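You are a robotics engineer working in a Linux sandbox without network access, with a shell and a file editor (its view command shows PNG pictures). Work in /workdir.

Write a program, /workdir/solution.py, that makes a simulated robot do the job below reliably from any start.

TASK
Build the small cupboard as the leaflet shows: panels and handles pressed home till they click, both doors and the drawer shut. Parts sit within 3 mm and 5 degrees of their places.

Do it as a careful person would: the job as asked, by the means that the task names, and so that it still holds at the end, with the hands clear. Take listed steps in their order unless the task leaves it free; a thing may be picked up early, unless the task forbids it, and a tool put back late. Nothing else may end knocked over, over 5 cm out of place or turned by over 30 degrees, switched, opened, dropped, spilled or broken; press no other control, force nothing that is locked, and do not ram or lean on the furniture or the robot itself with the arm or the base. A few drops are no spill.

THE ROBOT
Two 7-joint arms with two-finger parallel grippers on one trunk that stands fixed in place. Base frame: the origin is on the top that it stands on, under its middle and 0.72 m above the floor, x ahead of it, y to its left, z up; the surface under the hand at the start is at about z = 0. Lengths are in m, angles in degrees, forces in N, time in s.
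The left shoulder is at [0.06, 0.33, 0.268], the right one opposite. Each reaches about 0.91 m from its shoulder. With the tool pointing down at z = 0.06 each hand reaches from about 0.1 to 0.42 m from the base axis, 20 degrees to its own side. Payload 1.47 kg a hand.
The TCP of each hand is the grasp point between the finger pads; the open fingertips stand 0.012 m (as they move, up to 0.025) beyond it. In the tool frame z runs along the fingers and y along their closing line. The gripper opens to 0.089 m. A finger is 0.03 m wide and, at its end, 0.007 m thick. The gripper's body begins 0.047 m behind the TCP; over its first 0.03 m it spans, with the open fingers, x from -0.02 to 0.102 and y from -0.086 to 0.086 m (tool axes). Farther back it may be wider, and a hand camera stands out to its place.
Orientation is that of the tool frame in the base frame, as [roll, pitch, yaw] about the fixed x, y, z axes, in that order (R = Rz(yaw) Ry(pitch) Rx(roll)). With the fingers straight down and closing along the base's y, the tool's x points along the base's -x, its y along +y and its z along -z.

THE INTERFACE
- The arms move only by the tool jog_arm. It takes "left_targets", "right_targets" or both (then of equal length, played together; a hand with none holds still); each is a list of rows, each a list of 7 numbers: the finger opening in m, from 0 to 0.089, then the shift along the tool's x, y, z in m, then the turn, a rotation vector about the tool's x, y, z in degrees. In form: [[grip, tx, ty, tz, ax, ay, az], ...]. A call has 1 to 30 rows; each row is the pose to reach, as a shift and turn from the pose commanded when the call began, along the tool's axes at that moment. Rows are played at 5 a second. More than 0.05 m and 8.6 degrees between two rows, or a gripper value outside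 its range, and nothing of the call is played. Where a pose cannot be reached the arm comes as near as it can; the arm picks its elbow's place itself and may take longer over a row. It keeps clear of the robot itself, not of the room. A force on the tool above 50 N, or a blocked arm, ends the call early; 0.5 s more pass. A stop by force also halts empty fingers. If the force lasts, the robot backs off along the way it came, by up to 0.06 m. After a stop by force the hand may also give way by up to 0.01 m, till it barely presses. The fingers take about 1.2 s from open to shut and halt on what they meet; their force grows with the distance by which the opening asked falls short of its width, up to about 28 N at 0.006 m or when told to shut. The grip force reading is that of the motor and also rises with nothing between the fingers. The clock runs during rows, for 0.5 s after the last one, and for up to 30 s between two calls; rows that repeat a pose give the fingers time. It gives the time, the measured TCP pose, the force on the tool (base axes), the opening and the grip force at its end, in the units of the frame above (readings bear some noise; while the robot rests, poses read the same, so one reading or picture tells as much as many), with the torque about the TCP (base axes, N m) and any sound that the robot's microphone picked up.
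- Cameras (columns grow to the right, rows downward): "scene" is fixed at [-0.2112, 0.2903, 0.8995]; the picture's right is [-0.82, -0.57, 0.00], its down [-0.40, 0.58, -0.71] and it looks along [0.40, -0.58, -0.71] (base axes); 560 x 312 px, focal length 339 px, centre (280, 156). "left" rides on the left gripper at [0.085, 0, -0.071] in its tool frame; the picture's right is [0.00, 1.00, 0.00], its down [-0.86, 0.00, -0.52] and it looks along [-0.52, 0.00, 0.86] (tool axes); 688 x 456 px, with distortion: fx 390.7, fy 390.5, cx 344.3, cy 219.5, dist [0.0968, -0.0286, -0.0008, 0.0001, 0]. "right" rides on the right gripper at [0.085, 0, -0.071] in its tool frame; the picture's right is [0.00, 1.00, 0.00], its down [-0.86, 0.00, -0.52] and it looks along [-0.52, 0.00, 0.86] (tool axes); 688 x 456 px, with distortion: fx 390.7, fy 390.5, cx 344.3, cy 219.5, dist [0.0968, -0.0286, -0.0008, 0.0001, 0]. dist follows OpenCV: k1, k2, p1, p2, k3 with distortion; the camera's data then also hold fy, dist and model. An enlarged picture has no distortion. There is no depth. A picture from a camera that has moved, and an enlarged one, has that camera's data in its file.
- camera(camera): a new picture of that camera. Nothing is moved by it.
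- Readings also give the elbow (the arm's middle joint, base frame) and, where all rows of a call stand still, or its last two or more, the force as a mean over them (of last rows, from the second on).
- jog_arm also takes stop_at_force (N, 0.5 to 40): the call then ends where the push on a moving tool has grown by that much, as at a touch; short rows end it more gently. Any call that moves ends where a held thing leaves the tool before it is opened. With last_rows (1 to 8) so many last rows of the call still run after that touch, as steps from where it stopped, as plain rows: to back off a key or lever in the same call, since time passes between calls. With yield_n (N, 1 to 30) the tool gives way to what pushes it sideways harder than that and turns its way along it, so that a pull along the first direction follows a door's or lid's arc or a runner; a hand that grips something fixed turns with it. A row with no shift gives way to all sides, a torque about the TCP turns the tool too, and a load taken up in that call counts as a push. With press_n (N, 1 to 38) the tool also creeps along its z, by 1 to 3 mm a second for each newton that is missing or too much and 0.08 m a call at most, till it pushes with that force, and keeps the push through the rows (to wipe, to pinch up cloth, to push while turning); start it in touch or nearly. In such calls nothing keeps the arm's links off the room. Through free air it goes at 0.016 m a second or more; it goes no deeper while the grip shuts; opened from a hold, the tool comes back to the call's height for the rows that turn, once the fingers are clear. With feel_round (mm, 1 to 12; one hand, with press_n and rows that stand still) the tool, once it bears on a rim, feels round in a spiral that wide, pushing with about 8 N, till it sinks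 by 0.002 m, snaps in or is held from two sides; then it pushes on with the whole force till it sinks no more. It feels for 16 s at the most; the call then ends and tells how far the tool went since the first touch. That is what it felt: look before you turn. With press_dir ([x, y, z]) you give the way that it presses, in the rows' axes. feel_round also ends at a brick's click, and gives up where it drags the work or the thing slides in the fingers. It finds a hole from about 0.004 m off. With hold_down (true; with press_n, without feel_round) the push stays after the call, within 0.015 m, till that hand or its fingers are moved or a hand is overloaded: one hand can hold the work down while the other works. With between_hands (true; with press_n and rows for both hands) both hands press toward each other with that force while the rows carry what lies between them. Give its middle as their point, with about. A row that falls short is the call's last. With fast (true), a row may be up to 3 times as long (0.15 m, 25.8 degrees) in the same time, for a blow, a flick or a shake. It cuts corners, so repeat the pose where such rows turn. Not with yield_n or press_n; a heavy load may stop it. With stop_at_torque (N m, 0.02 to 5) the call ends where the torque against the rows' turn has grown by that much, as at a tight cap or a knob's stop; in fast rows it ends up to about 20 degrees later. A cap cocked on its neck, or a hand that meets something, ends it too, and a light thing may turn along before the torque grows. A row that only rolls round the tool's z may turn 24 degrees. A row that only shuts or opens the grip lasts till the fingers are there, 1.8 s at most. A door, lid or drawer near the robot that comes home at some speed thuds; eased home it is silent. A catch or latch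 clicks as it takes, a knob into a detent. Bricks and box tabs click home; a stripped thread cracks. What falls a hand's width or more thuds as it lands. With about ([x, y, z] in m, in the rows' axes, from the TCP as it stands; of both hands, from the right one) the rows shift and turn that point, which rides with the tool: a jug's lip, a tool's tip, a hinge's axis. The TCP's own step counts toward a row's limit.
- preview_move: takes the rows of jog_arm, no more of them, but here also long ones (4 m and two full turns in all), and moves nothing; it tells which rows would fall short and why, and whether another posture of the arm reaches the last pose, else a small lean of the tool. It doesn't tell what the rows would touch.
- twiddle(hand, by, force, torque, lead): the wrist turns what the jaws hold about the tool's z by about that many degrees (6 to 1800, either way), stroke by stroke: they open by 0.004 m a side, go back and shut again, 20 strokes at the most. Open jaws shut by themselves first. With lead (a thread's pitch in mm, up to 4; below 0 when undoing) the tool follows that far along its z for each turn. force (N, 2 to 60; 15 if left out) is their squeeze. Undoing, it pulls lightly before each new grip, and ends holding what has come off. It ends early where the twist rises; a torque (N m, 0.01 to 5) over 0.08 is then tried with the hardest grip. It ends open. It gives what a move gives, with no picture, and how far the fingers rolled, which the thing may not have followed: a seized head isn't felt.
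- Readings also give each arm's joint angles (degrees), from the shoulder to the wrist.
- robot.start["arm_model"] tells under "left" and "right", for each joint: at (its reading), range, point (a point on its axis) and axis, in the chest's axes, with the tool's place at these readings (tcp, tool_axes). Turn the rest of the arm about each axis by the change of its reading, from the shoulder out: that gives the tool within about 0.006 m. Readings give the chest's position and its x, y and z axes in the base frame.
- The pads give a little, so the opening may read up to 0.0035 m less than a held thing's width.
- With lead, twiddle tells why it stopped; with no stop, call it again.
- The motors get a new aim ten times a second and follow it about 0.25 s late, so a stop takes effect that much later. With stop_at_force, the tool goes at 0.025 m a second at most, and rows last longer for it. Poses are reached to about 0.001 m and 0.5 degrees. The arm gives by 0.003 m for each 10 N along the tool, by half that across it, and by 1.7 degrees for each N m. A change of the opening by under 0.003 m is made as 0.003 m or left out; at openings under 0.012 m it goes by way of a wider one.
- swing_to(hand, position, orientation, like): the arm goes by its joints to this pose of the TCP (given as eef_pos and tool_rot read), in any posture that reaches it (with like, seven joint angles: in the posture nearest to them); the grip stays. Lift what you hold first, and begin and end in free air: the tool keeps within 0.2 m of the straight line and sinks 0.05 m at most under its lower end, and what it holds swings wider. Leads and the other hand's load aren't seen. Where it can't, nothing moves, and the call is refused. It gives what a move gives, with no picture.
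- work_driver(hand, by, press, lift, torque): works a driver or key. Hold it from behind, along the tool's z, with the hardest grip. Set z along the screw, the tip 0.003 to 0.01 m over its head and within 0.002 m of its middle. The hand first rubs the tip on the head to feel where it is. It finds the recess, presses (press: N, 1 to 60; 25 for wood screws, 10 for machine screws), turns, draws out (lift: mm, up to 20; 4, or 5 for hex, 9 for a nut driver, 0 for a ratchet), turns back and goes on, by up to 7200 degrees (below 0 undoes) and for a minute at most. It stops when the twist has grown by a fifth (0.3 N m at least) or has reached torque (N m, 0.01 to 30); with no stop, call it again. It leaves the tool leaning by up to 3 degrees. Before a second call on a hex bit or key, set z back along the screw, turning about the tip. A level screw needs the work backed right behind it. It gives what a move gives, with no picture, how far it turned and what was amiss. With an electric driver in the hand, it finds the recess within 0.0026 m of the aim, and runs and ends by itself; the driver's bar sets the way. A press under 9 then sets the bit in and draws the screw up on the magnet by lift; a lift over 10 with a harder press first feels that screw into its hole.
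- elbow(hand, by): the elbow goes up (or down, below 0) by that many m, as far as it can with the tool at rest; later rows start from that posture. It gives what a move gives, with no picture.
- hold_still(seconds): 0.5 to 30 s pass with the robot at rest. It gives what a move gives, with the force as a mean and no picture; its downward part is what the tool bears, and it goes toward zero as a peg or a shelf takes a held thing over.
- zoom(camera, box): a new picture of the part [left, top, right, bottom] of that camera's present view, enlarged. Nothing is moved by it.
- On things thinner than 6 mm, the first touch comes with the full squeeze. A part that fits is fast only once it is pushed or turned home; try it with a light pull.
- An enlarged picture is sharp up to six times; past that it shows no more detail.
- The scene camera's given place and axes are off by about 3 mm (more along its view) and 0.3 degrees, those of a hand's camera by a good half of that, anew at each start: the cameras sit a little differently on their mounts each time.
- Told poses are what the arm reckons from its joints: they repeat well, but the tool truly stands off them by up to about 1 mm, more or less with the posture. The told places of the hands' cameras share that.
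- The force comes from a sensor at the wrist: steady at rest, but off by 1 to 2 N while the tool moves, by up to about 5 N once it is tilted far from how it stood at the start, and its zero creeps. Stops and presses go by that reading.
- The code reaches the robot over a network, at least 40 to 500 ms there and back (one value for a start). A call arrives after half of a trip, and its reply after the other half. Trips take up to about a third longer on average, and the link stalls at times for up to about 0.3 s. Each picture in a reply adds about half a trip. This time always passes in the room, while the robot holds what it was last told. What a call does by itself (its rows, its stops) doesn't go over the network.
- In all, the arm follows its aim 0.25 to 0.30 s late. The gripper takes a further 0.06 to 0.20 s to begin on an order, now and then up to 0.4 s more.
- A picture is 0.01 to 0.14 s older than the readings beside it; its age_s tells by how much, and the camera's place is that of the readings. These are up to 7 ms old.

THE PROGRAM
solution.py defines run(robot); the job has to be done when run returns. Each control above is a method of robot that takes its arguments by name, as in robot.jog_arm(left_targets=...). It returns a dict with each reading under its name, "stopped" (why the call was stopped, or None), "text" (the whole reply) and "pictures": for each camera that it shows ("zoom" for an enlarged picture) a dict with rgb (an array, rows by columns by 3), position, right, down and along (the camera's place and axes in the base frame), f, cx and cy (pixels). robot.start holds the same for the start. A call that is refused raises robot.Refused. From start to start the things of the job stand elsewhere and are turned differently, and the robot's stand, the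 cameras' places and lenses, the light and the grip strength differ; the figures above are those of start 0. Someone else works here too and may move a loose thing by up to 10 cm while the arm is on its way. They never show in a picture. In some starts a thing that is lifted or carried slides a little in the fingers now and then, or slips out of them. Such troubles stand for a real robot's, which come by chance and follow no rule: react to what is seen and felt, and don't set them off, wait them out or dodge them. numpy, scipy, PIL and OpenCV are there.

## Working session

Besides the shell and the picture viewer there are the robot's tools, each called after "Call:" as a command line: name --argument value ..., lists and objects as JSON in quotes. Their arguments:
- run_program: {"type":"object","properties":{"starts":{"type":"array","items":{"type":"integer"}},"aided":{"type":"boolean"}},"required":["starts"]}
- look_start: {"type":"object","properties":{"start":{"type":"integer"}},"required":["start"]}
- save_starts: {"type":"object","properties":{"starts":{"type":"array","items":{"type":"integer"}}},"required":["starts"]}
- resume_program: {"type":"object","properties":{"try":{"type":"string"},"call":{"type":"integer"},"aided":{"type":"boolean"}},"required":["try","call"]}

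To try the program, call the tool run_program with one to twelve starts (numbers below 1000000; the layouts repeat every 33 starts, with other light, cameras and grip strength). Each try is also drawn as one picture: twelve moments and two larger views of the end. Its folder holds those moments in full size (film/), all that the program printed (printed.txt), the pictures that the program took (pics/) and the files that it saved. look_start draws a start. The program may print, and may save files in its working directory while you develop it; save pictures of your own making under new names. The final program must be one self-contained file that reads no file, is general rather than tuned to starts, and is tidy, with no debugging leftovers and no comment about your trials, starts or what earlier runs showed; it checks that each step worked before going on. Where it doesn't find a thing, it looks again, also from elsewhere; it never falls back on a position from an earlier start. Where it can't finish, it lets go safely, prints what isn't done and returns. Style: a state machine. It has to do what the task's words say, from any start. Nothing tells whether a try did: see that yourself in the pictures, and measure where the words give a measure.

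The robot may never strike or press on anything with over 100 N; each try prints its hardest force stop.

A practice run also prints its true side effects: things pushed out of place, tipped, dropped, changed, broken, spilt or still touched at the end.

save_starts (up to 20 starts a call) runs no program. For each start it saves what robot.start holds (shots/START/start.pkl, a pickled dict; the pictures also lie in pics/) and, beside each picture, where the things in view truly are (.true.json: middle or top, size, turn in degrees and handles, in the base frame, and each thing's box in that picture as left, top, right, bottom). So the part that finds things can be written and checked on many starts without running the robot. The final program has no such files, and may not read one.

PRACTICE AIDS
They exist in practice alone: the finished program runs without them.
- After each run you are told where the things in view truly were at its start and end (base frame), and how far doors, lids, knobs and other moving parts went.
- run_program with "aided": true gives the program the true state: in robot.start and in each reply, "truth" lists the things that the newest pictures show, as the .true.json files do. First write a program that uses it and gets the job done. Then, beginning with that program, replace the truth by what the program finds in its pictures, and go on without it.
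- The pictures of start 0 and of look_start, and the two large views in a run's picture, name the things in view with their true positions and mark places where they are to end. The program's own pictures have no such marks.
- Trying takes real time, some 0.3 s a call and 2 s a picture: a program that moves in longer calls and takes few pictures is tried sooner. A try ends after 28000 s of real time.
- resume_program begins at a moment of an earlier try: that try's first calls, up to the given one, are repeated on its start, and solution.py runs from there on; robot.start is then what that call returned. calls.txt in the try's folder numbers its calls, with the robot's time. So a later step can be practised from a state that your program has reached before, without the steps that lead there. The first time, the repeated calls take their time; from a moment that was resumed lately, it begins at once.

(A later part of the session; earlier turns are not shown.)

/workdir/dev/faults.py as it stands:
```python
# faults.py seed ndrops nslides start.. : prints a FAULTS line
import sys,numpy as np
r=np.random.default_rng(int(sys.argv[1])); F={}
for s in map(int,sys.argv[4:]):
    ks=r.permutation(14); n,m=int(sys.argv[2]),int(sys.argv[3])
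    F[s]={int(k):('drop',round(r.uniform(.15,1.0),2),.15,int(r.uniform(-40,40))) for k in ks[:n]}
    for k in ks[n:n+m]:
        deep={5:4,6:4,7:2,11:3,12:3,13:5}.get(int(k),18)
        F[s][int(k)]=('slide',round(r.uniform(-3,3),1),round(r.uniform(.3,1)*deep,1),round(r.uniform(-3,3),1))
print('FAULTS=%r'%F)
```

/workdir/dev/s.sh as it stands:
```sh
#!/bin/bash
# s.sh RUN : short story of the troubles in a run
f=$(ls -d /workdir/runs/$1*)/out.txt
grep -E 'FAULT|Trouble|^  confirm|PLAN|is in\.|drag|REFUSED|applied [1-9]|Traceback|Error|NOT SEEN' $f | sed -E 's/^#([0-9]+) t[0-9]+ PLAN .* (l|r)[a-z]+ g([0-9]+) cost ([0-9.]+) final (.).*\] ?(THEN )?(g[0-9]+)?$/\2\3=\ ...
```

```bash
cd /workdir; for s in 264 267 269 272 274 276 277 280 282 284 285 288; do echo "== $s"; dev/s.sh 036_start$s | sed -E 's/REFUSED swing_to it found no way there; nothing moved \[[^]]*\]/REF/g; s/ err \[[^]]*\] \S+//g; s/ tilt [0-9]+\/[0-9]+//g; s/drag[0-9.]+\[[^]]*\]/d/g; s/FAULT \(.(drop|slide)., ([^)]*)\)/\U\1\E(\2)/g' | cut -c1-1700; done
```

```text
== 264
r0F [tall back] r0F DROP(0.17, 0.15, 20) ! @True(395,-180,14 t78) l37=g3F [tall side, tall side, left door] r0F SLIDE(1.5, 8.9, -0.1) slid 7.3 [right door, door handle, door handle] r3F DROP(0.82, 0.15, -15) ! @True(205,-431,10 t11) r4F [shelf, low back] r0F DROP(0.54, 0.15, -29) ! @True(248,-103,21 t94) r6> l33> l37=g21F [low side] r0F DROP(0.61, 0.15, -13) ! @True(212,-182,5 t90) l28=g21F [low side, top] r12> r0F [carrying handle] r3F SLIDE(-0.6, 2.2, -1.4) [drawer] 
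== 267
r5> r0F [tall back, tall side, tall side, left door, right door] r6F DROP(0.93, 0.15, -36) ! @True(294,-362,33 t100) #261 t541 NOPLAN here 0 !no hand can bring the door handle to its seat. #261 t541 NOPLAN here 0 !no hand can bring the door handle to its seat. #261 t541 NOPLAN here 0 !no hand can bring the door handle to its seat. 
== 269
l3F SLIDE(1.8, 17.5, -2.1) slid 19.6 [tall back, tall side, tall side, left door] l3F SLIDE(-1.3, 8.1, 0.8) slid 8.8 [right door] l6F DROP(0.76, 0.15, 26) ! @True(195,-349,18 t180) r59> r62> ?-0.37 !door handle is not where it was. @False(549,-448,19 t139) @True(60,-79,19 t139) l27> !left arm finds no free way. l27> !left arm finds no free way. l27> !left arm finds no free way. l27> !left arm finds no free way. l27> !left arm finds no free way. l27> !left arm finds no free way. l27> !left arm finds no free way. l27> !left arm finds no free way. #371 t830 NOPLAN here 0 d d d d d d d d d d d d d d d d !door handle lay where no hand could take it. @False(112,-165,82 t48) @True(69,-63,18 t180) #452 t1029 NOPLAN here 0 d d d d d d d d d d !door handle lay where no hand could take it. 
== 272
!not found: carrying handle. l3F [tall back, tall side, tall side, left door] l3F DROP(0.86, 0.15, -34) ! @False(358,-22,15 t49) @False(380,-38,42 t98) @False(529,826,5 t90) @False(529,831,5 t90) @False(598,925,31 t90) @False(619,868,5 t90) @False(526,826,18 t90) @False(488,869,5 t90) !right door is not to be found. @True(301,-43,3 t5) #351 t699 NOPLAN here 0 !right door lay so badly that it had to be laid out anew. @True(502,482,5 t90) l14=g3F [right door, door handle] r5F SLIDE(1.1, 1.7, -0.6) slid 1.0 [door handle, shelf, low back] r0F DROP(0.47, 0.15, -14) ! @True(128,-8,5 t90) l31=g6F [low side] r16F DROP(0.85, 0.15, -26) ! @True(479,-4,5 t90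) l30=g21F [low side] r3F DROP(0.8, 0.15, -23) ! @True(430,-202,0 t0) r0F [top] r12>  REF r0F SLIDE(-3.0, 1.5, -0.5) slid 1.5 [carrying handle, drawer] 
== 274
l3F [tall back] l0> l3F DROP(1.0, 0.15, -20) ! @True(262,-276,24 t89) r33> r37=g0F slid 4.3 [tall side] l3F slid 6.8 [tall side] l0F SLIDE(-2.2, 10.1, -0.5) slid 9.8 [left door] l0F DROP(0.37, 0.15, -34) ! @True(327,-32,9 t92) l34> l31=g3F [right door] r5F slid 2.5 [door handle] r5F DROP(0.84, 0.15, -12) ! @True(386,-197,13 t0) r0F [door handle] r4F slid 5.2 [shelf] r0F DROP(0.61, 0.15, -24) ! @True(126,-69,5 t90) l28=g19F slid 2.9 [low back, low side] r0F slid 4.5 [low side] r3F slid 5.6 [top] r15> r3F [carrying handle] r0F SLIDE(-1.5, 4.2, 1.2) [drawer] 
== 276
l3F DROP(0.98, 0.15, 21) !tall back slipped out. @True(496,258,28 t45) #93 t204 NOPLAN here 0 !tall back lay so badly that it had to be laid out anew. @True(160,95,6 t88) r33=g0F slid 2.3 [tall back] l3F !tall side has to be taken in another way. #203 t446 NOPLAN here 0 !no hand can bring the tall side to its seat. #203 t446 NOPLAN here 0 !no hand can bring the tall side to its seat. #203 t446 NOPLAN here 0 !no hand can bring the tall side to its seat. 
== 277
l0F [tall back] l0F DROP(0.28, 0.15, 37) ! @True(413,208,8 t82) r35=g3F slid 4.5 [tall side, tall side] l0F SLIDE(-1.6, 16.0, -0.7) slid 15.8 [left door, right door, door handle] l11> l0F DROP(0.49, 0.15, -16) ! @True(303,378,23 t89) #372 t752 NOPLAN here 0 !no hand can bring the door handle to its seat. #372 t752 NOPLAN here 0 !no hand can bring the door handle to its seat. #372 t752 NOPLAN here 0 !no hand can bring the door handle to its seat. 
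== 280
l3> l3F DROP(0.79, 0.15, -11) ! @True(304,-160,53 t90) l7F [tall back] l3> l3F SLIDE(-0.3, 8.0, 2.4) slid 2.1 [tall side, tall side] l3F SLIDE(2.8, 9.0, 1.5) slid 1.7 [left door, right door, door handle, door handle] r0F DROP(0.7, 0.15, -9) ! @True(277,-431,30 t180) #512 t1063 NOPLAN here 0 !shelf lay upside down. @True(256,-300,60 t90) r1F !shelf slipped out. @True(344,-358,7 t4) r3F [shelf, low back, low side, low side, top] r12> r0F DROP(0.47, 0.15, 0) ! @False(599,888,0 t0) @False(573,847,7 t51) @False(535,859,10 t98) @False(531,928,20 t48) @False(535,843,18 t34) @False(533,861,10 t98) !carrying handle is not to be found. @True(288,-24,33 t89) #970 t2032 NOPLAN here 0 !carrying handle lay so badly that it had to be laid out anew. @True(500,188,10 t98) r15> r3F [carrying handle] r0F DROP(0.16, 0.15, 0) ! @True(607,-537,10 t71) r11> !fingers missed the drawer. r21> ?0.26 !drawer is not where it was. @True(597,-540,7 t65) r16> r3F ?-0.33 !drawer is not where it was. @True(342,-184,82 t86) ?-0.09 ?-0.15 ?0.21 !cupboard is not where it was. @False(324,-187,0 t0) @False(328,-194,0 t0) !cupboard is not to be found. @False(323,-192,0 t0) @False(328,-191,0 t0) !cupboard is not to be found. 
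== 282
l3F DROP(0.8, 0.15, -37) ! @True(356,-267,5 t90) r27=g0F [tall back, tall side] l21> r0F [tall side] r0F SLIDE(2.2, 14.6, 0.6) slid 14.7 [left door] r0F  REF r0F SLIDE(-0.7, 3.4, 0.6) slid 3.0 [door handle, door handle, shelf] r0F DROP(0.34, 0.15, 4) ! @True(250,-62,26 t0) r3F [low back] r0F DROP(0.53, 0.15, -10) ! @True(214,-120,18 t89) l31=g6F [low side, low side] r0F !fingers missed the top. r3F [top] r12> r0F DROP(0.56, 0.15, -29) ! @True(294,-279,212 t0) r3F [carrying handle] r6> r0F [drawer] 
== 284
l3F DROP(0.18, 0.15, -25) ! @True(458,-318,5 t90) r27=g0F [tall back] l3F !tall side has to be taken in another way. #143 t335 NOPLAN here 0 !no hand can bring the tall side to its seat. #143 t335 NOPLAN here 0 !no hand can bring the tall side to its seat. #143 t335 NOPLAN here 0 !no hand can bring the tall side to its seat. 
== 285
r0F [tall back] r0F slid 6.6 [tall side] l3F DROP(0.37, 0.15, -16) ! @True(371,245,32 t90) r30=g0F [tall side] l3F SLIDE(0.6, 5.8, -0.4) slid 6.2 [left door] l3F ?0.53 !right door is not where it was. @True(312,250,0 t0) @True(310,184,19 t18) r0F slid 15.9 [right door, door handle] r5F  REF slid 2.5 [door handle] r0F slid 3.0 [shelf] r0F DROP(0.66, 0.15, -19) ! @True(207,69,4 t84) #491 t911 NOPLAN here 0 !low back lay so badly that it had to be laid out anew. @True(1,188,5 t90) r26=g19F !right arm finds no free way. r27=g19F !right arm finds no free way. r26=g19F !right arm finds no free way. r27=g19F !right arm finds no free way. r26=g19F !right arm finds no free way. r27=g19F !right arm finds no free way. r26=g19F !right arm finds no free way. r27=g19F !right arm finds no free way. r26=g19F !right arm finds no free way. r27=g19F !right arm finds no free way. 
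== 288
l3F DROP(0.85, 0.15, -35) ! @True(210,208,44 t93) r32=g0F [tall back, tall side, tall side, left door, right door] l16> l0F [door handle, door handle] l3F DROP(0.54, 0.15, 30) ! @True(172,10,64 t151) !right door stands ajar. [right door] #393 t799 NOPLAN here 0 !no hand can bring the shelf to its seat. #393 t799 NOPLAN here 0 !no hand can bring the shelf to its seat. #393 t799 NOPLAN here 0 !no hand can bring the shelf to its seat. 
```

```bash
cd /workdir; wc -l src/*.py; ls runs | tail -20
```

```text
   124 src/01_head.py
   176 src/02_shapes.py
   270 src/03_arm.py
   202 src/04_parts.py
   421 src/05_vision.py
   203 src/06_world.py
   287 src/07_sight.py
   258 src/08_plan.py
   541 src/09_build.py
  2482 total
034_start257
034_start258
034_start259
034_start260
034_start261
034_start262
034_start263
035_start255
036_start264
036_start267
036_start269
036_start272
036_start274
036_start276
036_start277
036_start280
036_start282
036_start284
036_start285
036_start288
```

```bash
cd /workdir; cat src/01_head.py src/02_shapes.py src/03_arm.py
```

```text
"""Builds the small cupboard in the order of its leaflet, with two arms and their hand cameras."""
from collections import Counter
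from contextlib import suppress
from dataclasses import dataclass, field, replace
from functools import cache
from itertools import permutations, product

import cv2
import numpy as np
from scipy.ndimage import uniform_filter1d
from scipy.optimize import least_squares
from scipy.spatial import ConvexHull
from scipy.spatial.transform import Rotation

MM = 1e-3
UP = np.array([0.0, 0.0, 1.0])


class Trouble(Exception):
    """A step did not work out."""
    weight = 1


class Impasse(Trouble):
    """A trouble that another try is unlikely to mend."""
    weight = 4


class Refusal(Trouble):
    """The robot does not make a move."""


class Slip(Exception):
    """A load has left the fingers, which ends whatever was under way."""
    weight = 1


# ---------------------------------------------------------------- frames (4 x 4 matrices)

def frame(position=(0, 0, 0), rotation=None):
    T = np.eye(4)
    T[:3, 3] = position
    if rotation is not None:
        T[:3, :3] = rotation
    return T


def shift(x=0.0, y=0.0, z=0.0):
    return frame((x, y, z))


def mm(x=0.0, y=0.0, z=0.0):
    return shift(x * MM, y * MM, z * MM)


def turn(axis, degrees):
    """A turn about one axis; an array of angles gives an array of frames."""
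    angle = np.radians(degrees)
    i, j = {"x": (1, 2), "y": (2, 0), "z": (0, 1)}[axis]
    T = np.zeros(np.shape(angle) + (4, 4)) + np.eye(4)
    T[..., i, i] = T[..., j, j] = np.cos(angle)
    T[..., j, i] = np.sin(angle)
    T[..., i, j] = -T[..., j, i]
    return T


def flat(x, y, yaw, z=0.0):
    return shift(x, y, z) @ turn("z", yaw)


def twist(v):
    """The frame of a shift and a rotation vector."""
    return frame(v[:3], cv2.Rodrigues(np.array(v[3:6], float))[0])


def inverse(T):
    return frame(-T[:3, :3].T @ T[:3, 3], T[:3, :3].T)


def apply(T, points):
    return np.asarray(points, float) @ T[:3, :3].T + T[:3, 3]


def rotation_vector(T):
    return Rotation.from_matrix(T[:3, :3]).as_rotvec()


def yaw_of(T):
    return np.degrees(np.arctan2(T[1, 0], T[0, 0]))


def tilt_of(T):
    return np.degrees(np.arccos(np.clip(T[2, 2], -1, 1)))


def euler_angles(T):
    """Roll, pitch and yaw in degrees."""
    rest = turn("z", -yaw_of(T)) @ T
    return [*np.degrees(np.arctan2([-rest[1, 2], -rest[2, 0]], [rest[1, 1], rest[0, 0]])).tolist(), float(yaw_of(T))]


def gap(A, B):
    """Distance (m) and angle (degrees) between two frames."""
    cosine = (np.trace(A[:3, :3].T @ B[:3, :3]) - 1) / 2
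    return np.linalg.norm(A[:3, 3] - B[:3, 3]), np.degrees(np.arccos(np.clip(cosine, -1, 1)))


def line(A, B, step=0.03):
    """Evenly spaced frames that lead from A to B, without A."""
    distance, angle = gap(A, B)
    count = int(max(1, np.ceil(distance / step), np.ceil(angle / 6)))
    spin = rotation_vector(inverse(A) @ B)
    return [frame(A[:3, 3] + share * (B[:3, 3] - A[:3, 3]), A[:3, :3] @ cv2.Rodrigues(share * spin)[0])
            for share in np.arange(1, count + 1) / count]


def wrap(degrees):
    return (degrees + 180) % 360 - 180


def unit(v):
    return v / np.maximum(np.linalg.norm(v, axis=-1, keepdims=True), 1e-12)


# ---------------------------------------------------------------- shapes (given in mm)

COLOURS = ("teal", "yellow", "pink", "grey", "paper", "dark")


@dataclass
class Piece:
    """A box or flat rectangular hole between two corners, or a round rod between two ends."""
    form: str
    colour: str
    ends: np.ndarray
    radius: float

    def moved(self, T):
        """The piece in another frame, whose axes have to be parallel to its own."""
        ends = apply(T, self.ends)
        return replace(self, ends=ends if self.form == "rod" else np.sort(ends, 0))

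    def solid(self):
        """Middle, three axes, three half sizes, a rounding and the colour's number, as one row."""
        a, b = self.ends
        if self.form == "rod":
            form = np.r_[axes_along(b - a).ravel(), max(np.linalg.norm(b - a) / 2 - self.radius, 0), 0, 0, self.radius]
        else:
            form = np.r_[np.eye(3).ravel(), (b - a) / 2, 0]
        return np.r_[(a + b) / 2, form, COLOURS.index(self.colour)]

    def spokes(self, count):
        """Directions all around a rod."""
        _, u, v = axes_along(self.ends[1] - self.ends[0])
        angles = np.arange(count)[:, None] * 2 * np.pi / count
        return np.cos(angles) * u + np.sin(angles) * v

    def corners(self):
        """Points whose hull is about the piece."""
        if self.form == "rod":
            return (self.ends[:, None] + self.radius * self.spokes(12)).reshape(-1, 3)
        return corners_of(self.ends)

    def skin(self, pitch):
        """Points all over the faces, each with its normal and the area that it stands for."""
        a, b = self.ends
        if self.form == "rod":
            points = between(a, b, pitch)
            for point, spoke in product(points, self.spokes(6)):
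                yield point + self.radius * spoke, spoke, self.radius * np.linalg.norm(b - a) / len(points)
            return
        lines = [between(p, q, pitch) for p, q in zip(a, b)]
        cell = (b - a) / [len(line) for line in lines]
        for k, side in product(range(3), (0, 1)) if self.form == "box" else [(2, 1)]:
            for point in product(*lines[:k], [self.ends[side, k]], *lines[k + 1:]):
                yield point, np.eye(3)[k] * (2 * side - 1), cell[k - 1] * cell[k - 2]

    def edges(self, pitch):
        """Points along the edges, each with its tangent, the normals of the faces that meet there, its
        rounding and its form."""
        if self.form == "rod":
            axis = unit(self.ends[1] - self.ends[0])
            for end, side in zip(self.ends, (-1, 1)):
                for point in between(*self.ends, pitch):
                    yield point, axis * side, UP, UP, self.radius, "rod"
                for spoke in self.spokes(int(2 * np.pi * self.radius / pitch)):
                    yield end + self.radius * spoke, np.cross(axis, spoke), axis * side, spoke, 0.0, "box"
        elif self.form == "hole":
            ring = corners_of(self.ends)[[6, 2, 0, 4]]
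            for a, b in zip(ring, np.roll(ring, -1, 0)):
                for point in between(a, b, pitch * 0.6):
                    yield point, unit(a - b), UP, UP, 0.0, "hole"
        else:
            inner, axes = self.ends + [[self.radius], [-self.radius]], np.eye(3)
            for k, i, j in product(range(3), (0, 1), (0, 1)):
                u, v = (k + 1) % 3, (k + 2) % 3
                a, b = inner.copy()
                a[u] = b[u] = inner[i, u]
                a[v] = b[v] = inner[j, v]
                for point in between(a, b, pitch):
                    yield point, axes[k], axes[u] * (2 * i - 1), axes[v] * (2 * j - 1), self.radius, "box"


def between(a, b, pitch):
    """The middles of the equal stretches from a to b."""
    return np.linspace(a, b, 2 * max(1, round(np.linalg.norm(b - a) / pitch)) + 1)[1::2]


def axes_along(direction):
    return np.linalg.svd([direction])[2]


def box(x, y, z, colour="teal", bevel=0.8):
    """A box by its three ranges; a single number stands for a range around zero."""
    ranges = [sorted(r) if np.ndim(r) else (-r, r) for r in (x, y, z)]
    return Piece("box", colour, np.array(ranges, float).T * MM, bevel * MM)


def rod(a, b, radius, colour="teal"):
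    return Piece("rod", colour, np.array([a, b], float) * MM, radius * MM)


def hole(x, y, z, half_x, half_y, colour="dark"):
    return Piece("hole", colour, np.array([[x - half_x, y - half_y, z], [x + half_x, y + half_y, z]]) * MM, 0.0)


def corners_of(bounds):
    return np.array([[bounds[i, 0], bounds[j, 1], bounds[k, 2]] for i, j, k in product((0, 1), repeat=3)])


def solids_of(*pieces):
    return np.array([p.solid() for p in pieces if p.form != "hole"])


class Shape:
    """A rigid set of pieces, with points on their edges and faces for matching it to pictures."""

    def __init__(self, *pieces, pitch=4.0):
        self.pieces = pieces
        self.solids = solids_of(*pieces)
        rows = [(*edge, p.colour) for p in pieces for edge in p.edges(pitch * MM)]
        (self.point, self.tangent, self.face_a, self.face_b,
         self.radius, self.form, self.colour) = map(np.array, zip(*rows))
        skin = [np.array(column) for column in zip(*[(*s, p.colour) for p in pieces for s in p.skin(2 * pitch * MM)])]
        outside = distances(skin[0] + 0.2 * MM * skin[1], self.solids).min(1) > 0
        self.skin, self.normal, self.area, self.skin_colour = (column[outside] for column in skin)
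        self.extent = np.vstack([p.corners() for p in pieces])
        self.bounds = np.array([self.extent.min(0), self.extent.max(0)])
        self.corners = corners_of(self.bounds)
        self.middle = self.bounds.mean(0)


# ---------------------------------------------------------------- distances between solids

def moved(solids, T):
    """The solids carried by a frame, or by each frame of an array."""
    T = np.reshape(T, (-1, 1, 4, 4))
    R = np.swapaxes(T[..., :3, :3], -1, -2)
    result = np.zeros((len(T), 1, 1)) + solids
    result[..., :3] = (solids[:, None, :3] @ R)[..., 0, :] + T[..., :3, 3]
    result[..., 3:12] = (solids[:, 3:12].reshape(-1, 3, 3) @ R).reshape(len(T), -1, 9)
    return result.reshape(-1, 17)


def grown(solids, margin):
    return solids + np.reshape(margin, (-1, 1)) * np.eye(17)[15]


def lowest(solids):
    return np.min(solids[:, 2] - np.sum(np.abs(solids[:, 5:12:3]) * solids[:, 12:15], 1) - solids[:, 15])


def distances(points, solids):
    """How far each point is from each solid."""
    local = np.einsum("sij,psj->psi", solids[:, 3:12].reshape(-1, 3, 3), points[:, None] - solids[:, :3])
    return np.linalg.norm(np.maximum(np.abs(local) - solids[:, 12:15], 0), axis=2) - solids[:, 15]


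def clearance(a, b, enough=0.04):
    """The smallest gap between two sets of solids, below zero where they overlap."""
    reach_a, reach_b = (np.linalg.norm(s[:, 12:15], axis=1) + s[:, 15] for s in (a, b))
    i, j = np.nonzero(np.linalg.norm(a[:, None, :3] - b[:, :3], axis=2) < reach_a[:, None] + reach_b + enough)
    if not len(i):
        return enough
    a, b = a[i], b[j]
    A, B = a[:, 3:12].reshape(-1, 3, 3), b[:, 3:12].reshape(-1, 3, 3)

    def closest(s, axes, p):
        local = np.einsum("kij,kj->ki", axes, p - s[:, :3])
        return s[:, :3] + np.einsum("kij,ki->kj", axes, np.clip(local, -s[:, 12:15], s[:, 12:15]))

    on_b = closest(b, B, closest(a, A, closest(b, B, a[:, :3])))
    crossed = np.cross(A[:, :, None], B[:, None]).reshape(-1, 9, 3)
    ways = unit(np.concatenate([A, B, crossed, (on_b - closest(a, A, on_b))[:, None]], 1) + 1e-9)
    gaps = np.abs(ways @ (b - a)[:, :3, None])
    for s, axes in ((a, A), (b, B)):
        gaps -= np.abs(ways @ np.swapaxes(axes, 1, 2)) @ s[:, 12:15, None] + s[:, 15, None, None]
    return min(enough, gaps.max(1).min())


# ---------------------------------------------------------------- the arms

LINKS = np.array([[0, 0, 0], [0, 0, 0], [0, 0, 293], [52.5, 0, 0], [-77.5, 0, 342.5], [0, 0, 0], [-76, 0, 97]]) * MM
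FLANGE = shift(z=149.8 * MM) @ turn("z", 180)
DOWN = turn("y", 180)
CAMERA = shift(0.085, 0, -0.071) @ turn("y", -31.15) @ turn("z", 90)
WIDE = 0.089
SELF_GAP = 0.021
LOAD_GAP = 0.013
PALM = solids_of(box(23, 52, (-85, -45)), box(37, 53, (-180, -85)), box((-57, -33), 20, (-118, -82)),
                 box((78, 114), 14, (-100, -62)), box((37, 80), 6, (-128, -92)))
JOINT_GIVE = np.array([3.0, 1.1, 1.3, 0.95, 1.3, 2.3, 2.0]) * 1e-3
TOOL_GIVE = np.array([0.12, 0.12, 0.25]) * MM


def link_solids(s):
    """The solids of the first six links, each in its own frame; the two arms mirror each other."""
    return [solids_of(rod((0, 0, -330), (0, 0, 50), 50), rod((0, -128 * s, 0), (0, 50 * s, 0), 50)),
            solids_of(rod((0, -80 * s, -52), (0, -62 * s, 190), 52), rod((0, 0, 90), (0, 0, 300), 47)),
            solids_of(rod((52.5, -85 * s, 0), (52.5, 112 * s, 0), 50)),
            solids_of(rod((10, 65 * s, -40), (-95, 25 * s, 140), 45), rod((-77.5, 0, 50), (-77.5, 0, 250), 45)),
            solids_of(rod((0, -45 * s, 0), (0, 90 * s, 0), 45), rod((0, 20 * s, -170), (0, 75 * s, -20), 30)),
            solids_of(rod((42, 0, -5), (-118, 0, 15), 42), rod((-76, 0, -42), (-76, 0, 112), 42))]


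def fingertips(opening):
    """How far the fingertips stand beyond the TCP."""
    return np.interp(opening, [0, 0.02, 0.035, 0.06, WIDE], [24.3, 25.3, 24.6, 20.9, 12.0]) * MM


def finger_pieces(opening):
    """The two fingers' plates and ribs, and then their links."""
    half, tip = opening / 2 / MM, fingertips(opening) / MM
    parts = ((16, 0, 7, 42, 0), (8.5, 0, 14, 42, 8), (13, 3, 26, 70, 42), (6, 20, min(52, 87 - half), 95, 54))
    return [box(x, (s * (half + inner), s * (half + outer)), (tip - back, tip - front))
            for x, inner, outer, back, front in parts for s in (-1, 1)]


def finger_solids(opening):
    return solids_of(*finger_pieces(opening))


def hand_solids(opening):
    return np.vstack([finger_solids(opening), PALM])


HAND_SIZE = len(hand_solids(0))


@dataclass
class Lens:
    """What is learnt about a hand camera: its error on its mount and its colour balance."""
    mount: np.ndarray = field(default_factory=lambda: np.zeros(6))
    balance: np.ndarray = None
    calibrated: bool = False


class Arm:
    """One arm: its geometry, its latest readings and its plain moves."""

    def __init__(self, robot, side):
        self.robot, self.side = robot, side
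        model = robot.start["arm_model"][side]
        self.limits = np.array(model["range"]).T + [[7], [-7]]
        self.shoulder = np.add(robot.start["chest position"], model["point"][0])
        self.signs = np.where(np.arange(7) % 2, 1, np.sign(model["axis"][0][2]))
        self.solids = link_solids(np.sign(self.shoulder[1]))
        self.lens = Lens()
        self.load = None
        self.presenting = False
        self.heard = ""
        self._read(robot.start)
        self.aim = self.pose
        self.opening = min(self.width, WIDE)

    # ---- geometry

    def frames(self, joints):
        """The frames of the seven links and of the tool."""
        angles = np.moveaxis(np.asarray(joints) * self.signs, -1, 0)
        result = [frame(self.shoulder)]
        for k, (link, angle) in enumerate(zip(LINKS, angles)):
            result.append(result[-1] @ frame(link) @ turn("zy"[k % 2], angle))
        return result[1:] + [result[-1] @ FLANGE]

    def _posture(self, pose, roll, swivel):
        """Joint angles for given angles of the last and the third joint, and how far the forearm
        then is from standing square to the wrist's axis."""
        wrist = pose @ inverse(FLANGE) @ turn("z", -roll) @ frame(-LINKS[6])
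        x, y, z = np.moveaxis(wrist[..., :3, 3] - self.shoulder, -1, 0)
        upper, fore = complex(*(LINKS[2] + LINKS[3])[::-2]), complex(*LINKS[4][::-2])
        with np.errstate(invalid="ignore"):
            bend = np.arccos((x * x + y * y + z * z - abs(upper) ** 2 - abs(fore) ** 2) / (2 * abs(upper * fore)))
            elbow = np.where(bend > 0.25, bend, np.nan) + np.angle(upper / fore)
            span = upper + fore * np.exp(1j * elbow)
            aside, ahead = span.imag * np.sin(np.radians(swivel)), span.imag * np.cos(np.radians(swivel))
            out = np.sqrt(x * x + y * y - aside * aside)
        angles = [np.degrees(np.arctan2(y, x) - np.arctan2(aside, out)),
                  wrap(np.degrees(np.arctan2(out, z) - np.arctan2(ahead, span.real))), swivel, np.degrees(elbow)]
        forearm = turn("z", angles[0]) @ turn("y", angles[1]) @ turn("z", swivel) @ turn("y", angles[3])
        rest = np.swapaxes(forearm[..., :3, :3], -1, -2) @ wrist[..., :3, :3]
        angles += [np.degrees(np.arctan2(-rest[..., 0, 1], rest[..., 1, 1])),
                   np.degrees(np.arctan2(-rest[..., 2, 0], rest[..., 2, 2])), roll]
        return np.stack(np.broadcast_arrays(*angles), -1) * self.signs, rest[..., 2, 1]

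    def postures(self, pose):
        """Joint angles that reach a pose, the most relaxed first."""
        rolls, swivels = np.arange(-170.0, 171, 5), np.arange(-90.0, 91, 15)
        miss = self._posture(pose, rolls[:, None], swivels)[1]
        i, j = np.nonzero(miss[:-1] * miss[1:] <= 0)
        share = miss[i, j] / (miss[i, j] - miss[i + 1, j] + 1e-12)
        joints, miss = self._posture(pose, rolls[i] + 5 * share, swivels[j])
        joints = joints[np.all((joints > self.limits[0]) & (joints < self.limits[1]), 1) & (np.abs(miss) < 0.02)]
        return joints[np.argsort(strain(joints))]

    def links(self, joints, first=0):
        """The solids of the links from the given one on."""
        frames = self.frames(joints)
        return np.vstack([moved(self.solids[k], frames[k]) for k in range(first, 6)])

    def fits(self, joints, hand, obstacles, caution=1.0):
        """Whether in all these postures the links are clear of the obstacles, and the arm of itself."""
        frames = self.frames(joints)
        hand = np.vstack([hand[:HAND_SIZE], grown(hand[HAND_SIZE:], (LOAD_GAP - SELF_GAP) * caution)])
        for k in (0, 1, 3):
            back = np.linalg.inv(frames[k])
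            ends = [moved(hand, back @ frames[7])] + [moved(self.solids[j], back @ frames[j]) for j in range(k + 4, 6)]
            if clearance(np.vstack(ends), self.solids[k], 0.05) < SELF_GAP * caution:
                return False
        return clearance(self.links(joints, 1), obstacles, 0.03) > 0.01 * caution

    def hand(self):
        """The solids of the hand and its load, in the tool's frame."""
        if self.load is None:
            return hand_solids(self.opening)
        return np.vstack([hand_solids(self.width), moved(self.load.thing.kind.shape.solids, self.load.seat)])

    def holds(self, thing):
        return self.load is not None and self.load.thing is thing

    def holding(self, pose):
        """The tool's pose that brings the load to this one."""
        return pose @ inverse(self.load.seat)

    def height(self, pose):
        """How far the load stands above this pose."""
        return (self.pose @ self.load.seat - pose)[2, 3]

    def give(self, force):
        """How far the TCP yields to a force on it."""
        frames = self.frames(self.joints)
        axes = np.array([T[:3, 2 - k % 2] for k, T in enumerate(frames[:7])])
        levers = np.cross(axes, frames[7][:3, 3] - np.array([T[:3, 3] for T in frames[:7]]))
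        tool = self.pose[:3, :3]
        return levers.T @ (JOINT_GIVE * (levers @ force)) + tool @ (TOOL_GIVE * (tool.T @ force))

    # ---- moves

    def _read(self, reply):
        def get(name):
            return np.array(reply[f"{self.side}_{name}"], float)

        self.pose = frame(get("eef_pos"), Rotation.from_euler("xyz", get("tool_rot"), degrees=True).as_matrix())
        self.joints, self.width = get("joint angles"), float(get("width"))
        self.force = get("mean force" if f"{self.side}_mean force" in reply else "ft_force")
        self.torque, self.stopped = get("torque"), reply.get("stopped")
        self.heard += str(reply.get("heard") or "")
        if self.load:
            self.load.thing.pose = self.pose @ self.load.seat

    def _call(self, control, **arguments):
        try:
            self._read(getattr(self.robot, control)(**arguments))
        except self.robot.Refused as refusal:
            raise Refusal(f"the {self.side} arm cannot move as asked ({refusal})") from None
        if self.stopped:
            self.aim = self.pose
        if self.load is not None and self.width < self.load.grasp.width - 5 * MM:
            thing, self.load = self.load.thing, None
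            thing.lost = True
            raise Slip(f"the {thing.kind.name} slipped out of the fingers")

    def swing(self, joints, pose=None):
        """Turns all joints evenly to these angles: in stages, and by rows where a swing is refused. Tells
        whether the arm has taken that posture."""
        stages = int(np.max(np.abs(joints - self.joints) / [70, 50, 70, 70, 70, 70, 400])) + 1
        for stage in np.linspace(self.joints, joints, stages + 1)[1:]:
            goal = pose if pose is not None and np.allclose(stage, joints) else self.frames(stage)[7]
            try:
                self._call("swing_to", hand=self.side, position=goal[:3, 3].tolist(), orientation=euler_angles(goal),
                           like=stage.tolist())
            except Refusal:
                self.trace([*self.frames(np.linspace(self.joints, stage, 8)[1:-1])[7], goal])
            if self.stopped:
                raise Trouble(f"the {self.side} arm was stopped on its way ({self.stopped})")
            self.aim = goal
        return np.abs(self.joints - joints).max() < 35

    def jog(self, poses, **options):
        """Plays the poses as rows, and tells whether all of them were played."""
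        for start in range(0, len(poses), 30):
            part = poses[start:start + 30]
            steps = [inverse(self.aim) @ pose for pose in part]
            rows = [[self.opening, *T[:3, 3].tolist(), *np.degrees(rotation_vector(T)).tolist()] for T in steps]
            self._call("jog_arm", **{f"{self.side}_targets": rows}, **options)
            if self.stopped:
                return False
            self.aim = part[-1]
        return True

    def trace(self, poses, step=0.03):
        """Moves in straight lines from pose to pose."""
        if not self.jog([T for a, b in zip([self.aim, *poses], poses) for T in line(a, b, step)] + [poses[-1]]):
            raise Trouble(f"the {self.side} arm was stopped on its way ({self.stopped})")
        if gap(self.pose, self.aim)[0] > 0.012 + MM * np.linalg.norm(self.force):
            self.aim = self.pose
            raise Trouble(f"the {self.side} arm falls short of its goal")

    def slide(self, goal, step=0.03):
        self.trace([goal], step)

    def feel(self, goal, force=3.0, step=2 * MM):
        """Moves slowly towards the goal, and tells whether the hand met something on its way."""
        return not self.jog(line(self.aim, goal, step) + [goal], stop_at_force=force)

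    def nudge(self, goal, step=1.5 * MM, force=1.2):
        """The same for things that slide under a light push: the force is read at rest after each step."""
        way, rest = unit((goal - self.aim)[:3, 3]), self.force
        for pose in line(self.aim, goal, step):
            self.slide(pose)
            if (rest - self.force) @ way > force:
                return True
        return False

    def settle(self, goal, step=0.03):
        """Moves to the goal and makes up for most of what the arm falls short of it."""
        self.slide(goal, step)
        if gap(self.pose, goal)[0] > 0.5 * MM:
            self.slide(frame(0.6 * (goal - self.pose)[:3, 3]) @ self.aim)

    def grip(self, opening):
        if abs(opening - self.opening) > 0.5 * MM:
            self.opening = float(opening)
            self.jog([self.aim] * 2)

    def picture(self, points=None, margin=20):
        """An undistorted picture of the part of the camera's view that holds these points."""
        area = np.array([[0.0, 0.0], [688.0, 456.0]])
        if points is not None:
            local = apply(inverse(self.pose @ CAMERA), points)
            slopes = np.clip(local[:, :2] / np.maximum(local[:, 2:], 0.01), -1.2, 1.2)
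            square = np.sum(slopes * slopes, 1, keepdims=True)
            pixels = [344, 220] + 391 * slopes * (1 + 0.097 * square - 0.029 * square * square)
            area = np.clip([pixels.min(0) - margin, pixels.max(0) + margin], area[0] + [[0], [60]],
                           area[1] - [[60], [0]])
        return self.robot.zoom(camera=self.side, box=area.ravel().tolist())["pictures"]["zoom"]


def strain(joints):
    """How far postures are from a relaxed one."""
    _, _, swivel, elbow, forearm, _, roll = np.moveaxis(np.abs(joints), -1, 0)
    return (swivel + 0.5 * forearm + 0.1 * roll + 3 * np.maximum(0, forearm - 90)
            + np.maximum(0, 55 - elbow) + np.maximum(0, elbow - 160)) / 100


def nearest(choices, joints, most):
    """The postures in which no joint is farther than `most` from the given angles, the nearest first."""
    apart = np.abs(choices - joints)
    return choices[[k for k in np.argsort(apart.sum(1)) if apart[k].max() < most]]
```

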